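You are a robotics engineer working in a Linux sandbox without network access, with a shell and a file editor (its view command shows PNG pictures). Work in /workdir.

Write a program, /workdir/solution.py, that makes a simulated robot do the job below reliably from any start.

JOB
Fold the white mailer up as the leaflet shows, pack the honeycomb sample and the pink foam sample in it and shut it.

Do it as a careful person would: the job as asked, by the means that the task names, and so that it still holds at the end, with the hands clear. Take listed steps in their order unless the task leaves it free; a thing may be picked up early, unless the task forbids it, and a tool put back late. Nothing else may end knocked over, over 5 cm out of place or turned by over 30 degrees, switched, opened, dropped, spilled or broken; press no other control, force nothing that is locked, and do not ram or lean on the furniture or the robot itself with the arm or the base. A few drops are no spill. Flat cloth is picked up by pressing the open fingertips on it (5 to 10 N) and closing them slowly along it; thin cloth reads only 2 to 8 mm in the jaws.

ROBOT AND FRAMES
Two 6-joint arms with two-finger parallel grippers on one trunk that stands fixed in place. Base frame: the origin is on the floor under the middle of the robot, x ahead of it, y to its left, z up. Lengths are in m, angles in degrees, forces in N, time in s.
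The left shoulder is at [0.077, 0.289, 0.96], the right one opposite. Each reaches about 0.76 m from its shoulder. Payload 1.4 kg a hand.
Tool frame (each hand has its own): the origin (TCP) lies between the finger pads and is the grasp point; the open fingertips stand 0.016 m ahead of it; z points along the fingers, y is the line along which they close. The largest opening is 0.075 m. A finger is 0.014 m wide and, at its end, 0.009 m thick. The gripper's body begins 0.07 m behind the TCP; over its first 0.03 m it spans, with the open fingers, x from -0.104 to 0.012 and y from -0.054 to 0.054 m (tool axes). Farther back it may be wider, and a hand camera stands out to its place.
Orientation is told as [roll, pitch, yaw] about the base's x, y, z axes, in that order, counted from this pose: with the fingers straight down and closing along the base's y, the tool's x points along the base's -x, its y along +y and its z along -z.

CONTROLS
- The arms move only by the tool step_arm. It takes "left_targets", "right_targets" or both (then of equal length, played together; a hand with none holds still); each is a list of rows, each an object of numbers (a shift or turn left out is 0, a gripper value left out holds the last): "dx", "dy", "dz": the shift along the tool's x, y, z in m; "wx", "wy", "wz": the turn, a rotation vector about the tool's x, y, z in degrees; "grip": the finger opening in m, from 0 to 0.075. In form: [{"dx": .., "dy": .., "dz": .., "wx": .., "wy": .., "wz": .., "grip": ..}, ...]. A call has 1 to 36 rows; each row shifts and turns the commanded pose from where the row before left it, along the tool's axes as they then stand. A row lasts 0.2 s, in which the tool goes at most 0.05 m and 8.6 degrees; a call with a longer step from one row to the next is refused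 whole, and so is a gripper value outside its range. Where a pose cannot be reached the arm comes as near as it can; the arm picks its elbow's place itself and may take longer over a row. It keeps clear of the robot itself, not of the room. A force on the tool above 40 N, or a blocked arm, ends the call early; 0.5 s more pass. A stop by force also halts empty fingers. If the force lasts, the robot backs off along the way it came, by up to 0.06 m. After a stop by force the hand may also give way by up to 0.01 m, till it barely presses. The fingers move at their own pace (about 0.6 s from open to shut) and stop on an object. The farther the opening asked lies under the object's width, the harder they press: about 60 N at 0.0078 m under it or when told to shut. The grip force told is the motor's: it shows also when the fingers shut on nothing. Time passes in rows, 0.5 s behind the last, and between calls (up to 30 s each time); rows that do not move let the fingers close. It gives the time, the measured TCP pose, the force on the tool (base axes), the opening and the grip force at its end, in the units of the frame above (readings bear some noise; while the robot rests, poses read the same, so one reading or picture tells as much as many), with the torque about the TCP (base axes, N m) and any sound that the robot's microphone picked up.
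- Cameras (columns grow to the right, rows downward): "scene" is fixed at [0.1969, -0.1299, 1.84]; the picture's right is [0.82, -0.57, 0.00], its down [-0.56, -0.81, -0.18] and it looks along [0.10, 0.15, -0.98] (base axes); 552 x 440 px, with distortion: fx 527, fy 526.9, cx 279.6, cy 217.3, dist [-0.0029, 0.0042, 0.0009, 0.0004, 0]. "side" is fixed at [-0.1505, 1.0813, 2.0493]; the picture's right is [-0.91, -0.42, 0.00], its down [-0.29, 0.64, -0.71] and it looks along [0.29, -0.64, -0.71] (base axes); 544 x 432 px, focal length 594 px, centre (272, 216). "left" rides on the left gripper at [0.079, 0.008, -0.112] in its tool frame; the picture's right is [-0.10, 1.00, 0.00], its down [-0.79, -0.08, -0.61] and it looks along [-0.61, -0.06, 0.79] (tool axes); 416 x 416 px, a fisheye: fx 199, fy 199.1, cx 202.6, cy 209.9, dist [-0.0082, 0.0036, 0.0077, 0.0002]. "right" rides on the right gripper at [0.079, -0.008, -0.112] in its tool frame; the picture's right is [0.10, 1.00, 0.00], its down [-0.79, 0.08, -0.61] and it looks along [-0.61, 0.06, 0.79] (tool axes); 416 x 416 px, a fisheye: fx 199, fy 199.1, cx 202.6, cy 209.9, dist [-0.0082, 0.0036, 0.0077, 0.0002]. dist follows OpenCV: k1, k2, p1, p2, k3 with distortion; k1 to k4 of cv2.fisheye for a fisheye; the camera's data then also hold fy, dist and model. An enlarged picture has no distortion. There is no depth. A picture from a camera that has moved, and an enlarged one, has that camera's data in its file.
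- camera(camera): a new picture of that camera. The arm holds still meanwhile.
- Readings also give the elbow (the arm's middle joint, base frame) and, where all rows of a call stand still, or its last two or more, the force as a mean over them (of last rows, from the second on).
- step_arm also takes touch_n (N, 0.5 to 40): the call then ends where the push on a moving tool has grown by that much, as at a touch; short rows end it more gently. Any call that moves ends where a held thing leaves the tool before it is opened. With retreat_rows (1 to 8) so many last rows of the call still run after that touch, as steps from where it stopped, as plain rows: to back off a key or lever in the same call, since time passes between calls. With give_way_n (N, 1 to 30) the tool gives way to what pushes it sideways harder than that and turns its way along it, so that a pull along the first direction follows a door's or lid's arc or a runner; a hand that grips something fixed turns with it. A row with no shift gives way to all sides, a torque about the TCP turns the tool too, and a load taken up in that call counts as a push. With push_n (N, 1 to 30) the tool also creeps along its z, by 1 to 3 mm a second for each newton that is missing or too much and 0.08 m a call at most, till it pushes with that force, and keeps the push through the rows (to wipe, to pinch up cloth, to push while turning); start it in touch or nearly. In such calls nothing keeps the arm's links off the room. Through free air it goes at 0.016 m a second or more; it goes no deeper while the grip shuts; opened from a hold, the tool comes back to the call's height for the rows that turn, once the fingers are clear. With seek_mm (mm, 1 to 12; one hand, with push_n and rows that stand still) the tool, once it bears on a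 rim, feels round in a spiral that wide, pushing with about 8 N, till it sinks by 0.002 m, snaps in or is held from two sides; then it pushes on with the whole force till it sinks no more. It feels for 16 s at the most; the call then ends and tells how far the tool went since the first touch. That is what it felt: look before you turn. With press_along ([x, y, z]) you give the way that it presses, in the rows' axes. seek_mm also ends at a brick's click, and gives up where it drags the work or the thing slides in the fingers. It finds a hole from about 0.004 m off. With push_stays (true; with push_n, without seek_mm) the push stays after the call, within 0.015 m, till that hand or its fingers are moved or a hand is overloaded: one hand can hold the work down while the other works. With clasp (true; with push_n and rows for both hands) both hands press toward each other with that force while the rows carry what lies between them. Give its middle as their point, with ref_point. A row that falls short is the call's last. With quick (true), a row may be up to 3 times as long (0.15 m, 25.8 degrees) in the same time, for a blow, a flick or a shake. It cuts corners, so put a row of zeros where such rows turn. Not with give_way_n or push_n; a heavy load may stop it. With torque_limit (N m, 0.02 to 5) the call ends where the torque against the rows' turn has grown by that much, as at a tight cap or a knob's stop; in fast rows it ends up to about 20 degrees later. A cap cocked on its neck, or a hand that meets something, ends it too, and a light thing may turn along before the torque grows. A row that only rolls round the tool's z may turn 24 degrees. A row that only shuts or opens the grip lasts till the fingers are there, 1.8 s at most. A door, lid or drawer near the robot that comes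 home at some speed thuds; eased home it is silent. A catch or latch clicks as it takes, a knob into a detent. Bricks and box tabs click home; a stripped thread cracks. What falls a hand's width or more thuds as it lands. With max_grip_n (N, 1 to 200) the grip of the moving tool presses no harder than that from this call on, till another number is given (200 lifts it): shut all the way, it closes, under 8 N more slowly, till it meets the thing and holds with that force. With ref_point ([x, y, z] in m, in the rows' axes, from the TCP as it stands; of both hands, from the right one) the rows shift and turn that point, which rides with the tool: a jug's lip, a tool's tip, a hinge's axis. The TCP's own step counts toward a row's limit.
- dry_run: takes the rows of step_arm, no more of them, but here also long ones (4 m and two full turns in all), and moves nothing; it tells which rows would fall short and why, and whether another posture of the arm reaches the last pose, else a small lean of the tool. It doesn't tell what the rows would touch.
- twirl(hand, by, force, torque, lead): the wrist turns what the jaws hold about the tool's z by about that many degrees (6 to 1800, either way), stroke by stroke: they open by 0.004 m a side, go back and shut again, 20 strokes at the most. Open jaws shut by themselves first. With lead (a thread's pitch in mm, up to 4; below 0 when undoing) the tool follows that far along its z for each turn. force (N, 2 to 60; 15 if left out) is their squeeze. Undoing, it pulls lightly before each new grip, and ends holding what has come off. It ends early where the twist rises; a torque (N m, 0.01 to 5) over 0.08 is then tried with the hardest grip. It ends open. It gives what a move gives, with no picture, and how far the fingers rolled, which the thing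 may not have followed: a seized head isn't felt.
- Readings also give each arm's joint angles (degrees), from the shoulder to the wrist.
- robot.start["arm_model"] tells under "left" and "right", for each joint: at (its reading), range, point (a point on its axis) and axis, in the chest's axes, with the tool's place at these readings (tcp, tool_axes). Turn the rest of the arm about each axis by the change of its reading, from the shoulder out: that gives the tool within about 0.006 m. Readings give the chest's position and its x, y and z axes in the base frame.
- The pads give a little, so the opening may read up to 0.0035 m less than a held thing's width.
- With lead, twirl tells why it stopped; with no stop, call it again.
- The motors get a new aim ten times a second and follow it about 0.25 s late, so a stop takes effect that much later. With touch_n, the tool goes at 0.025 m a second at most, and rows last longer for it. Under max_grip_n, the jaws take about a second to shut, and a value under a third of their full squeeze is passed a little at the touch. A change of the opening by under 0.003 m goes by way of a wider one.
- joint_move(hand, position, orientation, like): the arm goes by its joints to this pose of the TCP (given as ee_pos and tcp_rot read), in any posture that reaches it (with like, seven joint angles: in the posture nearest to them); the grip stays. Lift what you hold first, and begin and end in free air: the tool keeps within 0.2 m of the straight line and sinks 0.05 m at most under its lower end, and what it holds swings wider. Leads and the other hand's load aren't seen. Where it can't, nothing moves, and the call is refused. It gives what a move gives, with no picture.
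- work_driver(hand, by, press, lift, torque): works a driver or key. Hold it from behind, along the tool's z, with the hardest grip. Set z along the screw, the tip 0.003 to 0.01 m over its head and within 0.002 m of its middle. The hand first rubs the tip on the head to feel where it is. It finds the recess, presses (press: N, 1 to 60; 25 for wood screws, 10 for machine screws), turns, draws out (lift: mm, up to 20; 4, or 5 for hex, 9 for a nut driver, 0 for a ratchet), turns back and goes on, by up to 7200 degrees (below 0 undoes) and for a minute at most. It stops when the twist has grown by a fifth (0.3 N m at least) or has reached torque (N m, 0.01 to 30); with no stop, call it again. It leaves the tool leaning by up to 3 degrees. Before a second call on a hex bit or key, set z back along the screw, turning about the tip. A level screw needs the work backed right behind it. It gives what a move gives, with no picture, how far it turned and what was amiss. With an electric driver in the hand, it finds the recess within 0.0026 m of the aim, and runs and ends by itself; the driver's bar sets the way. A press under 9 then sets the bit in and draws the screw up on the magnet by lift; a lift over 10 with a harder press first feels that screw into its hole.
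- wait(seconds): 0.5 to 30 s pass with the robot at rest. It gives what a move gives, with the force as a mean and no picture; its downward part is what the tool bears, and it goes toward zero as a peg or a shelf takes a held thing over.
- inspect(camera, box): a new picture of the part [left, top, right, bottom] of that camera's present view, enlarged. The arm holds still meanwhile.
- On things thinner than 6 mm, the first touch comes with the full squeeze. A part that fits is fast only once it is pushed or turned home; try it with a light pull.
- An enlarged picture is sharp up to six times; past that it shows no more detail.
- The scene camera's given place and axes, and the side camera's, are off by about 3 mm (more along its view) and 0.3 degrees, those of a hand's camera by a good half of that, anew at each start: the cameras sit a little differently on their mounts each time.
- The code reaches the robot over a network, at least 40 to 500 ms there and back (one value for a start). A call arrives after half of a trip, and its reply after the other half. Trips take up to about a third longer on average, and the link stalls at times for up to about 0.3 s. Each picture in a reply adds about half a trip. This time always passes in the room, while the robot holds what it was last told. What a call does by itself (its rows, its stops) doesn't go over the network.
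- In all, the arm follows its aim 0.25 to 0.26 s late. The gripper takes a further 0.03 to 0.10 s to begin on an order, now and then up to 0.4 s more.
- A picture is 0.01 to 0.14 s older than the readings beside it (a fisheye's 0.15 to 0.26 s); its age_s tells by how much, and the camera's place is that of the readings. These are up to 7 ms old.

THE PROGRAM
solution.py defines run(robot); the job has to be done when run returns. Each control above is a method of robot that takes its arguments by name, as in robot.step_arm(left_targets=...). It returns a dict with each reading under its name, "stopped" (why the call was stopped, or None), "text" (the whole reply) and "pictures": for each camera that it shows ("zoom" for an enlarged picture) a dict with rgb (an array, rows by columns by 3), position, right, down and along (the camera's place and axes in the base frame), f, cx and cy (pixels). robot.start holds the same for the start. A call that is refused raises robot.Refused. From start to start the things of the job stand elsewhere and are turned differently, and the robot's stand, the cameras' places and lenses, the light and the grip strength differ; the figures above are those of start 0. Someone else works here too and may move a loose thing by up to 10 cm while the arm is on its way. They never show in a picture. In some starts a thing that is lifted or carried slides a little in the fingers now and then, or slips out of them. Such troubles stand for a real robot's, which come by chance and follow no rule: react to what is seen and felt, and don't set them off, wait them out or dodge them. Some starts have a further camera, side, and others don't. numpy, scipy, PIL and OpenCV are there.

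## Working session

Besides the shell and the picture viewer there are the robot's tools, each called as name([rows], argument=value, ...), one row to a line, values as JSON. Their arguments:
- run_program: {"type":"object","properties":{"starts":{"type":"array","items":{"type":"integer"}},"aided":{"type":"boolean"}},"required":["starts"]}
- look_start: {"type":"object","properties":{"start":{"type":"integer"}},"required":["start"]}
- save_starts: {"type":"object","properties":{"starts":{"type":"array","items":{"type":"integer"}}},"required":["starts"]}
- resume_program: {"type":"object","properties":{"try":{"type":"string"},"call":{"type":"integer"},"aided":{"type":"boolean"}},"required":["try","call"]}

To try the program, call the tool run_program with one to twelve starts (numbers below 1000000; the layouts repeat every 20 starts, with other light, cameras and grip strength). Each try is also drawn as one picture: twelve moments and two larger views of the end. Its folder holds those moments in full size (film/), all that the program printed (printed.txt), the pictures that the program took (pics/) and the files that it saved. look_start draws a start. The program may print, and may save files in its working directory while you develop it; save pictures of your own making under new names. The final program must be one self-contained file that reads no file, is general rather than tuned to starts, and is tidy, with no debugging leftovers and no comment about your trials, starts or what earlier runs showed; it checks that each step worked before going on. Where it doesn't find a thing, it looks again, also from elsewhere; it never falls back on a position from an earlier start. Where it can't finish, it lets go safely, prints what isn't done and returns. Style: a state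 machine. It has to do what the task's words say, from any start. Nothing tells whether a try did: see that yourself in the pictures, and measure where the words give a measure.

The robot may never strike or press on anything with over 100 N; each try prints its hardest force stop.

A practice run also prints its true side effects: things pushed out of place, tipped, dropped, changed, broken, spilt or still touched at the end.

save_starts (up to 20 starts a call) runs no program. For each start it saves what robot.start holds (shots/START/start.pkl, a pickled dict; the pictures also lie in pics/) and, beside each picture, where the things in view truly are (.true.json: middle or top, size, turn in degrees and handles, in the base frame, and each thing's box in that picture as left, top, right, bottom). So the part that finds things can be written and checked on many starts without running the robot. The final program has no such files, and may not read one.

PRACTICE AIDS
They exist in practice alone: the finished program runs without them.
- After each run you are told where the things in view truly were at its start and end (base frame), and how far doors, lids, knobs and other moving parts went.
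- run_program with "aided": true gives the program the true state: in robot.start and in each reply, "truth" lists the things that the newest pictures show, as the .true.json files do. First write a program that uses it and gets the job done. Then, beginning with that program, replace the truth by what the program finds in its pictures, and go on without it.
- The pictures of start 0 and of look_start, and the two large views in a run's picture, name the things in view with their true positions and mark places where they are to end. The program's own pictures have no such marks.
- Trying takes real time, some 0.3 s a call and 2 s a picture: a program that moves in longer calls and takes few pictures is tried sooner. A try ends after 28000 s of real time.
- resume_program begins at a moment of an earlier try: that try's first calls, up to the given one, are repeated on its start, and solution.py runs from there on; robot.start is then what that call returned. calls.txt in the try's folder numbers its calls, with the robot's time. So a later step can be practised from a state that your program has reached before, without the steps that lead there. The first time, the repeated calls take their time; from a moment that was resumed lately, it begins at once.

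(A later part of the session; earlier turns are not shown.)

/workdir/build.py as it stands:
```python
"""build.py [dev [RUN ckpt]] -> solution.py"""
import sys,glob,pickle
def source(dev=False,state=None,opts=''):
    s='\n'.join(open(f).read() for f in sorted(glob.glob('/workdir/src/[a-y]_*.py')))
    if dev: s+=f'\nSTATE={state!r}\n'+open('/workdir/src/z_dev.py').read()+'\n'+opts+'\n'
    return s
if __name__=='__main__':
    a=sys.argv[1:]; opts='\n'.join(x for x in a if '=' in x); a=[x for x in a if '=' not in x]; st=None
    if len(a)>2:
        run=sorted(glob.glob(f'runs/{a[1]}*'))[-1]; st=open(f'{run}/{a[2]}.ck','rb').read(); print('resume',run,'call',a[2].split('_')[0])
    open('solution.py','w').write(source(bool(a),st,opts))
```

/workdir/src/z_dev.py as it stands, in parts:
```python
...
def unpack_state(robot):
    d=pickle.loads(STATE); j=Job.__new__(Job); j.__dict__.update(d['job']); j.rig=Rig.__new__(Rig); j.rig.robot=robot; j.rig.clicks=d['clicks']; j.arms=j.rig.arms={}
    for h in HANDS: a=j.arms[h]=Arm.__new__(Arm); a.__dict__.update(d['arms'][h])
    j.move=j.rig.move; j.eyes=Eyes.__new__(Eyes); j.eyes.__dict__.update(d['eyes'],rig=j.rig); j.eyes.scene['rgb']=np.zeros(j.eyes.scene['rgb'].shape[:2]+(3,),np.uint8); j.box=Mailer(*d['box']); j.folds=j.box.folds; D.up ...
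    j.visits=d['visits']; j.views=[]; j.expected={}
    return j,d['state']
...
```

```bash
cd /workdir && cat src/b_see.py src/d_eyes.py
```

```text
# ---------------------------------------------------------------- seeing

TINTS = {'card': (0, 0), 'table': (0.21, 0.10), 'honeycomb': (-0.34, 0.49), 'foam': (-0.25, -0.09)}  # log G/R, G/B
SAMPLE_HALF = np.array([50, 27])
SAMPLE_HEIGHT = {'honeycomb': 18, 'foam': 17}


def picture_pose(picture):
    return np.array(picture['position']), square_up([picture[axis] for axis in ('right', 'down', 'along')])


def ramp(x, low, high):
    return np.clip((x - low) / (high - low), 0, 1)


def tint_of(rgb):
    return np.log(rgb[..., 1:2] / rgb[..., ::2])


def table_colour(rgb):
    """The colour cast and the brightness of a picture, judged by the table, which is the greenest thing in it."""
    pixels = cv2.GaussianBlur(rgb, (0, 0), 2)[::3, ::3]
    pixels = pixels[(pixels[..., 1] > min(45, pixels[..., 1].mean())) & (pixels.max(2) < 250)]
    tints = tint_of(pixels)
    distance = norm(tints - np.median(tints[tints.sum(1) >= np.percentile(tints.sum(1), 96)], 0))
    table = distance <= max(distance.min(), 0.08)
    return np.median(tints[table], 0) - TINTS['table'], np.median(pixels[table, 1])


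def balanced(rgb, cast):
    """The picture without its cast. Overexposed channels are filled in from the others, as for card or a sample."""
    clipped = ramp(rgb, 240, 254)
    rgb = rgb * np.exp(np.float32([cast[0], 0, cast[1]]))
    rgb += clipped * (rgb.max(2, keepdims=True) - rgb)
    red = rgb[..., 1] * np.exp(interp(tint_of(rgb)[..., 1], [-0.065, -0.035, 0.15, 0.3], [0.25, 0, 0, 0.34]))
    rgb[..., 0] += clipped[..., 0] * np.maximum(red - rgb[..., 0], 0)
    return rgb


class View:
    """A picture sorted by colour, its camera's pose, and the doubt in that pose (m, radians)."""

    def __init__(self, picture, lens, axes, doubt):
        self.picture, self.lens, self.axes, self.doubt = picture, lens, axes, np.repeat(doubt, 3)
        rgb = cv2.GaussianBlur(picture['rgb'].astype(np.float32), (0, 0), 0.6) + 1
        cast, level = table_colour(rgb)
        self.clipped, rgb = ramp(rgb[..., 1], 225, 245), balanced(rgb, cast)
        tint = tint_of(rgb)
        self.red, self.light = rgb[..., 0].copy(), rgb[..., 1] / level
        self.brown = cv2.GaussianBlur((tint[..., 1] - tint[..., 0]) * ramp(self.light, 0.2, 0.4), (0, 0), 0.8)
        self.maps = {name: (ramp(norm(tint - colour), 0.1 + 0.3 * norm(colour), 0.05 + 0.2 * norm(colour))
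                            * ramp(self.light, 0.3, 0.45)).astype(np.float32) for name, colour in TINTS.items()}
        self.maps['card'] = (ramp(norm(tint), 0.17, 0.1) * ramp(self.light, 0.65, 0.9)).astype(np.float32)
        self.solid = (ramp(norm(tint), 0.2, 0.12) * ramp(self.light, 0.4, 0.55)
                      * interp(self.light, [0.6, 1.2], [2, 1])).astype(np.float32)

    def project(self, points):
        c, q = self.picture, (points - self.lens) @ self.axes
        if c.get('model') == 'fisheye':
            off_axis = norm(q[..., :2]) + 1e-9
            angle = np.arctan2(off_axis, q[..., 2])
            xy = q[..., :2] * (angle * np.polyval([*c['dist'][::-1], 1], angle ** 2) / off_axis)[..., None]
        else:
            xy = q[..., :2] / np.maximum(q[..., 2:], 1e-3)
        return xy * [c['f'], c.get('fy', c['f'])] + [c['cx'], c['cy']]

    @staticmethod
    def read(image, pixels):
        if not pixels.size:
            return np.zeros(pixels.shape[:-1])
        rows = pixels.astype(np.float32).reshape(-1, *pixels.shape[-2:])
        return cv2.remap(image, rows, None, cv2.INTER_LINEAR).reshape(pixels.shape[:-1])


def rim_of(outline, spacing=6):
    """Points along a convex outline, and the outward normal at each."""
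    corners = np.array([(*corner, 0) for corner in outline], float)
    points, normals = [], []
    for a, b in zip(corners, np.roll(corners, -1, 0)):
        count, out = int(norm(b - a) / spacing), unit(np.cross(b - a, UP))
        points += [a + (b - a) * (k + 0.5) / count for k in range(count)]
        normals += [out * np.sign(out @ (a - corners.mean(0)))] * count
    return np.array(points), np.array(normals)


def lineage(name):
    return [name] + lineage(PANELS[name].parent) if name else []


def inside(rim, normals, spots):
    """Whether each spot lies within a convex rim."""
    sides = np.r_[True, norm(np.diff(normals, axis=0)) > 1e-6]
    return (spots @ normals[sides].T <= (rim * normals).sum(1)[sides]).all(1)


RIMS = [rim_of(panel.outline) for panel in PANELS.values()]
OWNER = np.concatenate([[i] * len(points) for i, (points, _) in enumerate(RIMS)])
HANGS_ON = np.array([[fold in lineage(name) for fold in PANELS] for name in PANELS])
CUT = ~np.any([inside(*rim, np.vstack([points + normals / 2 for points, normals in RIMS])) for rim in RIMS], 0)


class Shape:
    """The mailer's panels and their rims in the base frame."""

    def __init__(self, mailer):
        self.origin = mailer.origin
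        self.frames = [(mailer.R @ R, mailer.point(t)) for R, t in (panel_frame(name, mailer.folds) for name in PANELS)]
        self.points = np.vstack([points @ R.T / 1000 + t for (points, _), (R, t) in zip(RIMS, self.frames)])
        self.outward = np.vstack([normals @ R.T for (_, normals), (R, _) in zip(RIMS, self.frames)])
        self.faces = np.array([R[:, 2] for R, _ in self.frames])[OWNER]

    def motions(self):
        """How each rim point moves with x, y, yaw and each fold."""
        axes = np.array([R @ [*panel.axis, 0] for panel, (R, _) in zip(PANELS.values(), self.frames)])
        pivots = np.array([R @ [*panel.pivot, 0] / 1000 + t for panel, (R, t) in zip(PANELS.values(), self.frames)])
        hinges = np.cross(axes, self.points[:, None] - pivots) * HANGS_ON[OWNER][..., None]
        shifts = np.broadcast_to(np.eye(3)[:2], (len(OWNER), 2, 3))
        spin = np.cross(UP, self.points - self.origin)[:, None]
        return np.hstack([shifts, np.radians(spin), np.radians(hinges)])

    def cast(self, lens, points):
        """For the rays from the lens through these points: how far beyond each point (m) the first panel is hit."""
        first = np.full(len(points), np.inf)
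        for rim, (R, t) in zip(RIMS, self.frames):
            eye, rays = (lens - t) @ R, (points - lens) @ R
            share = -eye[2] / (rays[:, 2] + 1e-12)
            hit = (share > 0) & (share < first) & inside(*rim, 1000 * (eye + rays * share[:, None]))
            first[hit] = share[hit]
        return (first - 1) * norm(points - lens)


class Edges:
    """The rim points that a view should show, as steps from card to table or as the brown of a cut edge."""

    def __init__(self, view, shape, among=slice(None)):
        index = np.arange(len(OWNER))[among]
        index = index[shape.cast(view.lens, shape.points[index]) > -0.004]
        points, outward, faces = shape.points[index], shape.outward[index], shape.faces[index]
        sight, along = view.lens - points, np.cross(faces, outward)
        pixel = norm(sight) / view.picture['f']
        facing, flat = (outward * unit(sight)).sum(1), (faces * unit(sight)).sum(1)
        across = unit(np.cross(along, sight))
        margin = across * (3 * pixel * np.sign((across * outward).sum(1)))[:, None]
        points = points + faces * (HALF_CARD / 1000 * np.sign(flat) * (facing < 0))[:, None]
        brown = CUT[index] & (facing > 0.35) & (points[:, 2] > TABLE + 0.01)
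        step = (np.abs(flat) > 0.15) & np.isinf(shape.cast(view.lens, points + margin))
        step &= ~brown | (facing * 2 * HALF_CARD / 1000 < 1.5 * pixel)
        pick = np.r_[np.flatnonzero(step), np.flatnonzero(brown)]
        self.view, self.index, self.points = view, index[pick], points[pick]
        self.brown = np.arange(len(pick)) >= step.sum()
        self.width = (2.5 + facing * HALF_CARD / 1000 / pixel)[pick, None]
        self.pixels = view.project(self.points)
        self.normals = unit((view.project(self.points + 0.001 * along[pick]) - self.pixels)[:, ::-1] * [1, -1])
        beyond = view.project(self.points + margin[pick]) - self.pixels
        self.normals *= np.sign((beyond * self.normals).sum(1))[:, None]

    def slopes(self):
        """How many pixels each point goes outward for a metre's shift along x, y and z."""
        shifted = self.view.project(self.points[:, None] + np.eye(3) * 1e-4)
        return ((shifted - self.pixels[:, None]) * self.normals[:, None]).sum(2) / 1e-4

    def strength(self, steps):
        """How much the picture looks like the edge at these pixel offsets from each point."""
        view = self.view

        def read(image, shift):
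            return view.read(image, self.pixels[:, None] + (steps + shift)[..., None] * self.normals[:, None])
        drop = (read(view.red, -0.75) - read(view.red, 0.75)) / 20
        drop *= read(view.solid, -2.5) * read(view.maps['table'], 2.5)
        ridge = read(view.brown, 0) - np.maximum(read(view.brown, -self.width), read(view.brown, self.width))
        return np.maximum(np.where(self.brown[:, None], ridge / 0.1, drop), 0)

    def match(self, spread):
        """Offset of the likeliest edge from each point, and the trust in it."""
        steps = np.arange(-1, 1.01, 1 / 40) * (2 + 2.5 * spread)[:, None]
        strength = self.strength(steps)
        best = np.argmax(strength * np.exp(-0.5 * (steps / (1 + 2 * spread[:, None])) ** 2), 1)[:, None]
        peak = strength ** 3 * (np.abs(steps - np.take_along_axis(steps, best, 1)) < 2)
        return (peak * steps).sum(1) / (peak.sum(1) + 1e-9), ramp(np.take_along_axis(strength, best, 1)[:, 0], 0.2, 0.6)

    def support(self):
        """For each point, up to 1 if its edge is there and down to -1 if the table shows in place of the card."""
        found = ramp(self.strength(np.arange(-2, 2.1, 0.5)[None]).max(1), 0.2, 0.6)
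        around = self.pixels[:, None] + np.array([-3, -1.5, 0, 1.5, 3])[:, None] * self.normals[:, None]
        return 1.15 * found - 0.15 - 0.85 * self.view.read(self.view.maps['table'], around).min(1)


def fit(views, mailer, doubt, rounds=9):
    """Moves the mailer's place and folds, and the cameras, till the model's rims lie on the edges in the views.
    Returns the doubt that is left, and the number of rim points that each view confirms."""
    doubt = np.r_[doubt, np.concatenate([view.doubt for view in views])]
    own = len(doubt) - 6 * len(views)
    moved, spread = np.zeros(len(doubt)), np.eye(len(doubt))
    for _ in range(rounds):
        shape, rows, offsets, trusts, noises = Shape(mailer), [], [], [], []
        motions = shape.motions()
        for i, view in enumerate(views):
            edges = Edges(view, shape)
            row, slopes = np.zeros((len(edges.index), len(doubt))), edges.slopes()
            row[:, :own] = np.einsum('nkj,nj->nk', motions[edges.index], slopes)
            row[:, own + 6 * i:own + 6 * i + 6] = np.hstack([-slopes, np.cross(slopes, edges.points - view.lens)])
            row *= doubt
            reach = np.minimum(np.sqrt(((row @ spread) * row).sum(1)), 14)
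            offset, trust = edges.match(reach)
            rows.append(row), offsets.append(offset), trusts.append(trust), noises.append(0.5 + reach / 2)
        J, offset, trust, noise = map(np.concatenate, (rows, offsets, trusts, noises))
        step = np.zeros(len(doubt))
        for power in (1, 1, 1, 2, 2, 2):
            weight = trust / (1 + ((offset - J @ step) / noise) ** 2) ** power / noise ** 2
            left = np.linalg.inv(J.T * weight @ J / 3 + np.eye(len(doubt)))
            step = left @ (J.T @ (weight * offset) / 3 - moved)
        moved, spread = moved + step, 0.35 * spread + 0.65 * left
        change = step * doubt
        mailer.place(mailer.pose + change[:3])
        for name, angle in zip(PANELS, change[3:own]):
            mailer.folds[name] += angle
        for view, nudge in zip(views, change[own:].reshape(-1, 6)):
            view.lens, view.axes = view.lens + nudge[:3], rot(nudge[3:]) @ view.axes
    agree = np.split(trust * (np.abs(offset - J @ step) < 1), np.cumsum([len(row) for row in rows])[:-1])
    return (np.sqrt(np.diag(left)) * doubt)[:own], [part.sum() for part in agree]


def search(probes, centre, spans, steps):
    """The place (x, y, yaw) near the centre at which the probes agree best with the pictures, and how well.
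    A probe is a view, a map of it, points in mm and the weight of the map at each point."""
    spans, steps = np.array(spans, float), np.array(steps, float)
    while True:
        xs, ys, yaws = (c + np.arange(-(span // step), span // step + 1) * step
                        for c, span, step in zip(centre, spans, steps))
        origins = np.array([(x, y, TABLE) for x in xs for y in ys])
        scores = np.array([sum(view.read(image, view.project(origins[:, None] + spots @ turn(z=yaw).T / 1000)) @ weights
                               for view, image, spots, weights in probes) for yaw in yaws])
        k, i = np.unravel_index(scores.argmax(), scores.shape)
        centre = np.array([*origins[i, :2], yaws[k]])
        if steps[0] < 0.001:
            return centre, scores[k, i]
        spans, steps = steps * 1.01, steps / 3


def mailer_probes(views, mailer):
    """Card lies just inside the mailer's outline as each view sees it, and the table just outside."""
    shape, probes = Shape(mailer), []
    for view in views:
        edges = Edges(view, shape)
        index = edges.index[~edges.brown][::3]
        points = np.vstack([shape.points[index] + shape.outward[index] * mm / 1000 for mm in (-14, -4, 4, 14)])
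        weights = np.repeat([1, 1, -1, -1], len(index)) / (len(points) + 1) / len(views)
        probes.append((view, view.maps['card'] - view.maps['table'], mailer.local(points), weights))
    return probes


def edges_of(views, mailer, names=PANELS):
    shape, among = Shape(mailer), np.isin(OWNER, [list(PANELS).index(name) for name in names])
    return [Edges(view, shape, among) for view in views]


def settings(name):
    """The angles that a fold may have. A side flap's three folds go together, and it stands only if rolled in."""
    if not name.endswith('outer'):
        return [{name: angle} for angle in range(0, 60 if name == 'base' else 125, 3)]
    folds = [name.replace('outer', part) for part in ('outer', 'top', 'inner')]
    loose = [(outer, top, inner) for top, inner in ((1, 0), (18, 22), (36, 62), (53, 62)) for outer in range(0, 70, 3)]
    return [dict(zip(folds, angles)) for angles in [*loose, (90, 82, 98)]]


def scan(views, mailer, name, unsure):
    """Tries a fold at all its angles, and takes the best if the views clearly favour it over the present one.
    Edges that the other panels account for do not count."""
    choices = settings(name)
    present = {fold: mailer.folds[fold] for fold in choices[0]}
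    moving = [panel for panel in PANELS if name in lineage(panel)]
    loose = set(unsure) & set(moving) - set(present)
    names = [panel for panel in moving if not loose & set(lineage(panel))]
    taken = [edges.pixels[edges.support() > 0.5] for edges in edges_of(views, mailer, set(PANELS) - set(moving))]

    def score(choice):
        total = -interp(abs(choice[name] - present[name]), [0, 25], [0, 4])
        for edges, pixels in zip(edges_of(views, Mailer(mailer.pose, mailer.folds | choice), names), taken):
            total += np.minimum(edges.support(), norm(edges.pixels[:, None] - pixels).min(1, initial=9) > 4).sum()
        return total
    mailer.folds.update(max([present, *choices], key=score))


def track(views, mailer, unsure, reach):
    """Finds the mailer within a reach (m) of its last place, and then its folds. Returns the mean support."""
    spans, steps = np.array([1, 1, 300]) * reach, np.array([1, 1, 400]) * reach / 6
    mailer.place(search(mailer_probes(views, mailer), mailer.pose, spans, steps)[0])
    poses = [(view.lens, view.axes) for view in views]
    for _ in range(2):
        for name in PANELS:
            if name in unsure and not name.endswith(('top', 'inner')):
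                scan(views, mailer, name, unsure)
        for view, pose in zip(views, poses):
            view.lens, view.axes = pose
        doubts = [0 if mailer.is_fixed(name) else 5 if name in unsure else 3 * (name != 'base') for name in PANELS]
        fit(views, mailer, np.r_[0.004, 0.004, 1.5, doubts])
    return np.concatenate([edges.support() for edges in edges_of(views, mailer)]).mean()


def sample_probes(view, name, floor, glare=False):
    """A sample's colour lies just inside its outline, and not just outside. In glare, white passes for its colour."""
    rim, outward = rim_of(oblong(-SAMPLE_HALF[0], SAMPLE_HALF[0], -SAMPLE_HALF[1], SAMPLE_HALF[1]), 17)
    layers = [(-10, 1), (-2, 1), (-2, 0), (2, 0), (2, 1), (10, 1)]
    points = np.vstack([rim + outward * mm + UP * (floor + SAMPLE_HEIGHT[name] * top) for mm, top in layers])
    weights = np.repeat([-np.sign(mm) for mm, _ in layers], len(rim)) / len(points)
    own, table, card = (view.maps[key] for key in (name, 'table', 'card'))
    return [(view, np.maximum(own, card) - table if glare else own - np.maximum(table, card), points, weights)]
# ---------------------------------------------------------------- the cameras

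ERROR_SIZES = np.r_[0.008, 0.015, 0.015, 0.06, 0.05, 0.06, [0.003] * 6, 0.015, 0.006, [0.004] * 4]
FIXED = np.zeros(3 + len(PANELS))


class Eyes:
    """Takes pictures, and calibrates arms and cameras on the flat blank."""

    def __init__(self, rig):
        self.rig = rig
        self.scene = rig.robot.start['pictures']['scene']
        self.scene_shift, self.scene_turn = np.zeros(3), np.eye(3)
        self.rounds = []

    def hand(self, hand):
        arm = self.rig.arms[hand]
        picture = self.rig.call('camera', camera=hand)['pictures'][hand]
        doubt = (0.008, 0.07) if not self.rounds else (0.001 + 0.0005 * norm(arm.load[:3]), 0.006)
        return View(picture, *arm.lens(arm.posture_in(picture), arm.errors), doubt)

    def overhead(self, centre=None, radius=0.26):
        """The scene camera's whole picture, or an enlarged part round a point."""
        if centre is None:
            picture = self.rig.call('camera', camera='scene')['pictures']['scene']
        else:
            whole = View(self.scene, *picture_pose(self.scene), (0, 0))
            half = radius / norm(centre - whole.lens) * self.scene['f']
            corners = np.clip(whole.project(centre) + [[-half], [half]], 0, self.scene['rgb'].shape[1::-1])
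            part = corners.ravel().astype(int).tolist()
            picture = self.rig.call('inspect', camera='scene', box=part)['pictures']['zoom']
        lens, axes = picture_pose(picture)
        doubt = (0.004, 0.006) if not self.rounds else (0.001, 0.0005)
        return View(picture, lens + self.scene_shift, self.scene_turn @ axes, doubt)

    def sight(self, hand, blank):
        """The arm's posture and its camera's pose in the blank's frame, or None if the blank is not seen well."""
        view = self.hand(hand)
        view.doubt = np.repeat((0.008, 0.03 if self.rounds else 0.07), 3)
        _, (points,) = fit([view], blank, FIXED, rounds=11)
        if points < 80:
            return None
        return hand, self.rig.arms[hand].posture_in(view.picture), blank.local(view.lens), blank.R.T @ view.axes

    def misplacement(self, hand, blank):
        """The level shift from where the arm's model has the fingertips to where the hand's camera puts them."""
        view, tip = self.hand(hand), self.rig.arms[hand].tip()[0]
        lens, axes = view.lens, view.axes
        view.doubt = np.repeat((0.008, 0.03), 3)
        _, (points,) = fit([view], blank, FIXED, rounds=11)
        return (view.lens + view.axes @ axes.T @ (tip - lens) - tip) * [1, 1, 0] * (points > 55)

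    def calibrate(self, blank, sightings):
        """Fits the arms' errors and the blank's place to these and earlier sightings. Returns whether they agree."""
        rounds, arms = self.rounds + [(blank.pose, sightings)], self.rig.arms

        def unpack(x):
            errors = x[:36].reshape(2, 18) * ERROR_SIZES
            errors[:, 16] += 0.02 * x[36]       # the trunk leans under both arms alike
            places = [Frame(pose + shift * [0.01, 0.01, 1]) for (pose, _), shift in zip(rounds, x[37:].reshape(-1, 3))]
            return dict(zip(HANDS, errors)), places

        def misses(x):
            errors, places = unpack(x)
            rows = [x]
            for place, (_, seen) in zip(places, rounds):
                for hand, posture, lens, axes in seen:
                    p, R = arms[hand].lens(posture, errors[hand])
                    twist = rotvec(place.R @ axes @ R.T)
                    lever = R @ arms[hand].mount[1].T @ (TIP - arms[hand].mount[0])
                    rows += [(place.point(lens) - p + np.cross(twist, lever)) / 0.0005, twist / 0.002]
            return np.concatenate(rows)

        result = least_squares(misses, np.zeros(37 + 3 * len(rounds)), loss='soft_l1', f_scale=2, ftol=1e-4)
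        if np.percentile(np.abs(result.fun[len(result.x):]), 90) > 4:
            return False
        errors, places = unpack(result.x)
        for hand, arm in arms.items():
            arm.errors = errors[hand]
        blank.place(places[-1].pose)
        self.rounds = rounds
        return True

    def align_scene(self, blank):
        view = self.overhead(blank.point((0, 70, 0)))
        view.doubt = np.repeat((0.004, 0.008), 3)
        _, (points,) = fit([view], blank, FIXED)
        if points > 60:
            lens, axes = picture_pose(view.picture)
            self.scene_shift, self.scene_turn = view.lens - lens, view.axes @ axes.T

    def measure(self, box, expected):
        """Finds the mailer near its last place or else farther off, with its folds as expected or else as they were.
        A hand on it hides much."""
        enough, least = (0.3, 0.2) if any(arm.load.any() for arm in self.rig.arms.values()) else (0.5, 0.3)
        views, found = [self.hand(hand) for hand in HANDS], []
        guesses = [box.folds | expected, box.folds][:1 + bool(expected)]
        for (centre, reach), folds in product(((box.point((0, 40, 50)), 0.024), (None, 0.15)), guesses):
            trial = Mailer(box.pose, folds)
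            found.append((track([*map(copy, views), self.overhead(centre)], trial, list(expected), reach), trial))
            if found[-1][0] > enough:
                break
        support, best = max(found, key=lambda pair: pair[0])
        if support < least:
            raise Trouble('the mailer is not to be seen')
        box.place(best.pose)
        box.folds.update(best.folds)
```

```bash
cd /workdir && sed -i "s/j.eyes.scene\['rgb'\]=np.zeros(j.eyes.scene\['rgb'\].shape\[:2\]+(3,),np.uint8)/j.eyes.scene['rgb']=np.full(j.eyes.scene['rgb'].shape[:2]+(3,),(80,100,90),np.uint8)/" src/z_dev.py && grep -c "(80,100,90)" src/z_dev.py && python build.py dev 076_start218 361_fold_side_right "SNAP=('carry',)" "STOP='check_packed'"
```

```text
1
resume runs/076_start218 call 361
```

resume_program(try="076_start218", call=361, aided=true)

```text
start 218: the program ran to its end; ended at 1011 s after 71 calls; force stops 0; side effects: none; picture: runs/078_start218/film.png
truly, at the start (base frame, m): white mailer middle [0.456, 0.037, 0.741], turned -74.0 degrees; honeycomb sample middle [0.381, -0.276, 0.749], turned -162.0 degrees; white mailer inside top [0.46, 0.038, 0.743], turned -74.0 degrees; pink foam sample middle [0.539, -0.329, 0.748], turned -54.0 degrees; white mailer left inner wall middle [0.404, 0.223, 0.741], turned to -0.0 degrees (shut 90.0, open 0.0); white mailer left wall top middle [0.413, 0.192, 0.741], turned to -0.0 degrees (shut 90.0, open 0.0); white mailer left outer wall middle [0.421, 0.16, 0.741], turned to -0.0 degrees (shut 90.0, open 0.0); white mailer left front ear middle [0.348, 0.128, 0.741], turned to -0.0 degrees (shut 90.0, open 0.0); white mailer left back ear middle [0.501, 0.171, 0.741], turned to 0.0 degrees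 (shut 90.0, open 0.0); white mailer left lid wing middle [0.581, 0.185, 0.741], turned to 0.0 degrees (shut 90.0, open 0.0); glue pot middle [0.696, -0.65, 1.009], turned 90.0 degrees
truly, at the end (base frame, m): white mailer middle [0.391, 0.104, 0.741], turned -85.0 degrees; honeycomb sample middle [0.394, 0.105, 0.752], turned -85.0 degrees; white mailer inside top [0.395, 0.104, 0.743], turned -85.0 degrees; pink foam sample middle [0.539, -0.329, 0.748], turned -54.0 degrees; white mailer lid middle [0.448, 0.108, 0.85], turned to -1.4 degrees (shut 90.0, open 0.0); white mailer front wall middle [0.338, 0.099, 0.771], turned to 87.3 degrees (shut 90.0, open 0.0); white mailer right wall top middle [0.399, 0.009, 0.801], turned to 81.9 degrees (shut 90.0, open 0.0); white mailer back wall middle [0.444, 0.108, 0.771], turned to 87.6 degrees (shut 90.0, open 0.0); white mailer tuck flap middle [0.453, 0.109, 0.926], turned to 0.3 degrees (shut 90.0, open 0.0); white mailer right inner wall middle [0.399, 0.013, 0.773], turned to 97.3 degrees (shut 90.0, open 0.0); white mailer right front ear middle [0.369, 0.006, 0.771], turned to 89.4 degrees (shut 90.0, open 0.0); white mailer right outer wall middle [0.399, 0.005, 0.771], turned to 89.5 degrees (shut 90.0, open 0.0); white mailer right lid wing middle [0.457, 0.0, 0.85], turned to -0.1 degrees (shut 90.0, open 0.0); white mailer left wall top middle [0.383, 0.199, 0.801], turned to 82.5 degrees (shut 90.0, open 0.0); white mailer right back ear middle [0.429, 0.011, 0.771], turned to 89.4 degrees (shut 90.0, open 0.0); white mailer left inner wall middle [0.383, 0.195, 0.773], turned to 96.7 degrees (shut 90.0, open 0.0)
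truly, parts that move: white mailer left inner wall turns from 90 (shut) to 0 (open) degrees: -0 at the start, -0 to 96.8 on the way, 96.7 at the end; white mailer left wall top turns from 90 (shut) to 0 (open) degrees: -0 at the start, -0 to 82.5 on the way, 82.5 at the end; white mailer left outer wall turns from 90 (shut) to 0 (open) degrees: -0 at the start, -0 to 89.6 on the way, 89.5 at the end; white mailer left front ear turns from 90 (shut) to 0 (open) degrees: -0 at the start, -0 to 89.4 on the way, 89.4 at the end; white mailer left back ear turns from 90 (shut) to 0 (open) degrees: 0 at the start, 0 to 0 on the way, 0 at the end; white mailer left lid wing turns from 90 (shut) to 0 (open) degrees: 0 at the start, -0.1 to 0 on the way, -0.1 at the end; white mailer right lid wing turns from 90 (shut) to 0 (open) degrees: -0.1 at the start, -0.1 to -0.1 on the way, -0.1 at the end; white mailer right wall top turns from 90 (shut) to 0 (open) degrees: 81.8 at the start, 81.8 to 81.9 on the way, 81.9 at the end
END check_packed honeycomb {}
```

```bash
cd /workdir && W=220 ./lg 078_start218 pack | grep -E "carry|!|search"; grep -A14 "pack honeycomb" runs/076_start217/log.txt | head -0; for r in 076_start217 076_start212; do W=200 ./lg $r pack | grep -E "carry"; done; python - <<'E'
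import glob,cv2,numpy as np
fs=sorted(glob.glob('runs/078_start218/pics/*.png'))[-12:]
ims=[]
for f in fs:
    im=cv2.resize(cv2.imread(f),(500,500)); cv2.putText(im,f.split('/')[-1],(5,20),0,.6,(0,0,255),2); ims.append(im)
cv2.imwrite('v/a.png',np.vstack([np.hstack(ims[i:i+3]) for i in range(3,12,3)]))
E
```

```text
   search [0.382, 0.1, -84.289] 0.47 hone [  -5.1 -374.8  -77.7] 0.749 0
   search [0.382, 0.099, -84.726] 0.65 hone [  -5.  -373.9  -77.3] 0.749 0
   search [0.378, -0.277, 18.333] 0.46 hone [  -1.2    1.4 -180.4] 0.749 0
   search [0.375, -0.276, 19.444] 0.58 hone [   2.1    0.9 -181.5] 0.749 0
390 carry r[372 -42 114] e[-1 -1 -1] r1 f0 g74.9/0 W2 fr=89 ba=90 | [-0.4 -0.9] -0.1
394 carry r[372 -42 50] e[-1 0 0] r0 f0 g74.9/0 W2 fr=89 ba=90 | [-0.4 -0.9] -0.1
   search [0.378, -0.277, 19.444] 0.58 hone [  -1.2    2.2 -181.5] 0.749 0
399 carry r[373 -38 30] e[-1 1 0] r0 f0 g74.9/0 W1 fr=89 ba=90 | [-0.4 -0.9] -0.1
404 carry r[374 -38 6] e[-1 1 1] r0 f0 g74.9/0 W3 fr=89 ba=90 | [-0.4 -0.9] -0.1
409 carry r[374 -37 40] e[-1 2 0] r0 f0 g53.5/13 W2 fr=89 ba=90 | [-0.4 -0.9] -0.1
413 carry r[188 -38 101] e[-2 2 1] r0 f0 g53.5/13 W3 fr=89 ba=90 | [-0.4 -0.9] -0.1
418 carry r[0 -8 96] e[0 1 0] r0 f0 g53.5/12 W5 fr=89 ba=90 | [-0.4 -0.9] -0.1
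422 carry r[-7 5 26] e[-7 0 15] r2 f0 g53.5/13 W9 fr=89 ba=90 | [-4.7 5. ] -0.4
429 carry r[0 -7 97] e[0 2 1] r0 f0 g63.5/0 W2 fr=87 ba=88 | [-4.7 4.3] -0.3
411 carry r[309 -32 114] e[0 -2 -2] r1 f0 g75.2/0 W2 ba=90 fr=90 | [-0.8 0.5] -0.0
412 carry r[309 -30 49] e[-1 0 -1] r0 f0 g75.2/0 W2 ba=90 fr=90 | [-0.8 0.5] -0.0
414 carry r[308 -30 28] e[-1 -1 -3] r1 f0 g75.2/0 W2 ba=90 fr=90 | [-0.8 0.5] -0.0
417 carry r[308 -27 5] e[-1 1 0] r0 f0 g75.2/0 W2 ba=90 fr=90 | [-0.8 0.5] -0.0
421 carry r[308 -26 41] e[0 2 1] r0 f0 g53.3/13 W1 ba=90 fr=90 | [-0.8 0.5] -0.0
424 carry r[190 -37 101] e[0 2 1] r0 f0 g53.3/14 W2 ba=90 fr=90 | [-0.8 0.5] -0.0
426 carry r[-1 -9 96] e[-1 0 0] r0 f0 g53.3/13 W5 ba=90 fr=90 | [-0.9 0.5] -0.1
427 carry r[-4 1 26] e[-4 -4 15] r1 f0 g53.3/13 W11 ba=90 fr=90 | [-1.8 0.2] -0.2
431 carry r[-1 -7 97] e[-1 2 1] r0 f0 g63.4/0 W2 ba=87 fr=89 | [-1.4 -2.4] -0.5
435 carry r[335 -50 115] e[0 2 0] r0 f0 g74.7/0 W3 fr=88 ba=87 | [0.1 -0.9] -0.1
436 carry r[334 -50 49] e[-1 1 -1] r0 f0 g74.7/0 W2 fr=88 ba=87 | [0.2 -0.9] -0.0
438 carry r[333 -51 29] e[-2 0 -1] r0 f0 g74.7/0 W2 fr=88 ba=87 | [0.2 -0.9] -0.0
441 carry r[334 -48 7] e[-1 2 2] r0 f0 g74.7/0 W1 fr=88 ba=87 | [0.2 -0.9] -0.0
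444 carry r[335 -51 39] e[0 0 -1] r0 f0 g53.3/12 W3 fr=88 ba=87 | [0.2 -0.9] -0.0
445 carry r[189 -38 101] e[-1 2 1] r0 f0 g53.3/13 W4 fr=88 ba=87 | [0.1 -0.8] -0.0
447 carry r[0 -8 96] e[0 1 0] r0 f0 g53.3/12 W6 fr=88 ba=87 | [0.2 -0.8] -0.0
448 carry r[-4 2 25] e[-4 -3 14] r1 f0 g53.3/12 W10 fr=88 ba=87 | [-1.4 0.8] -0.2
452 carry r[0 -7 95] e[0 2 -1] r0 f0 g63.2/0 W2 fr=88 ba=87 | [-0.9 -1.9] -0.4
```

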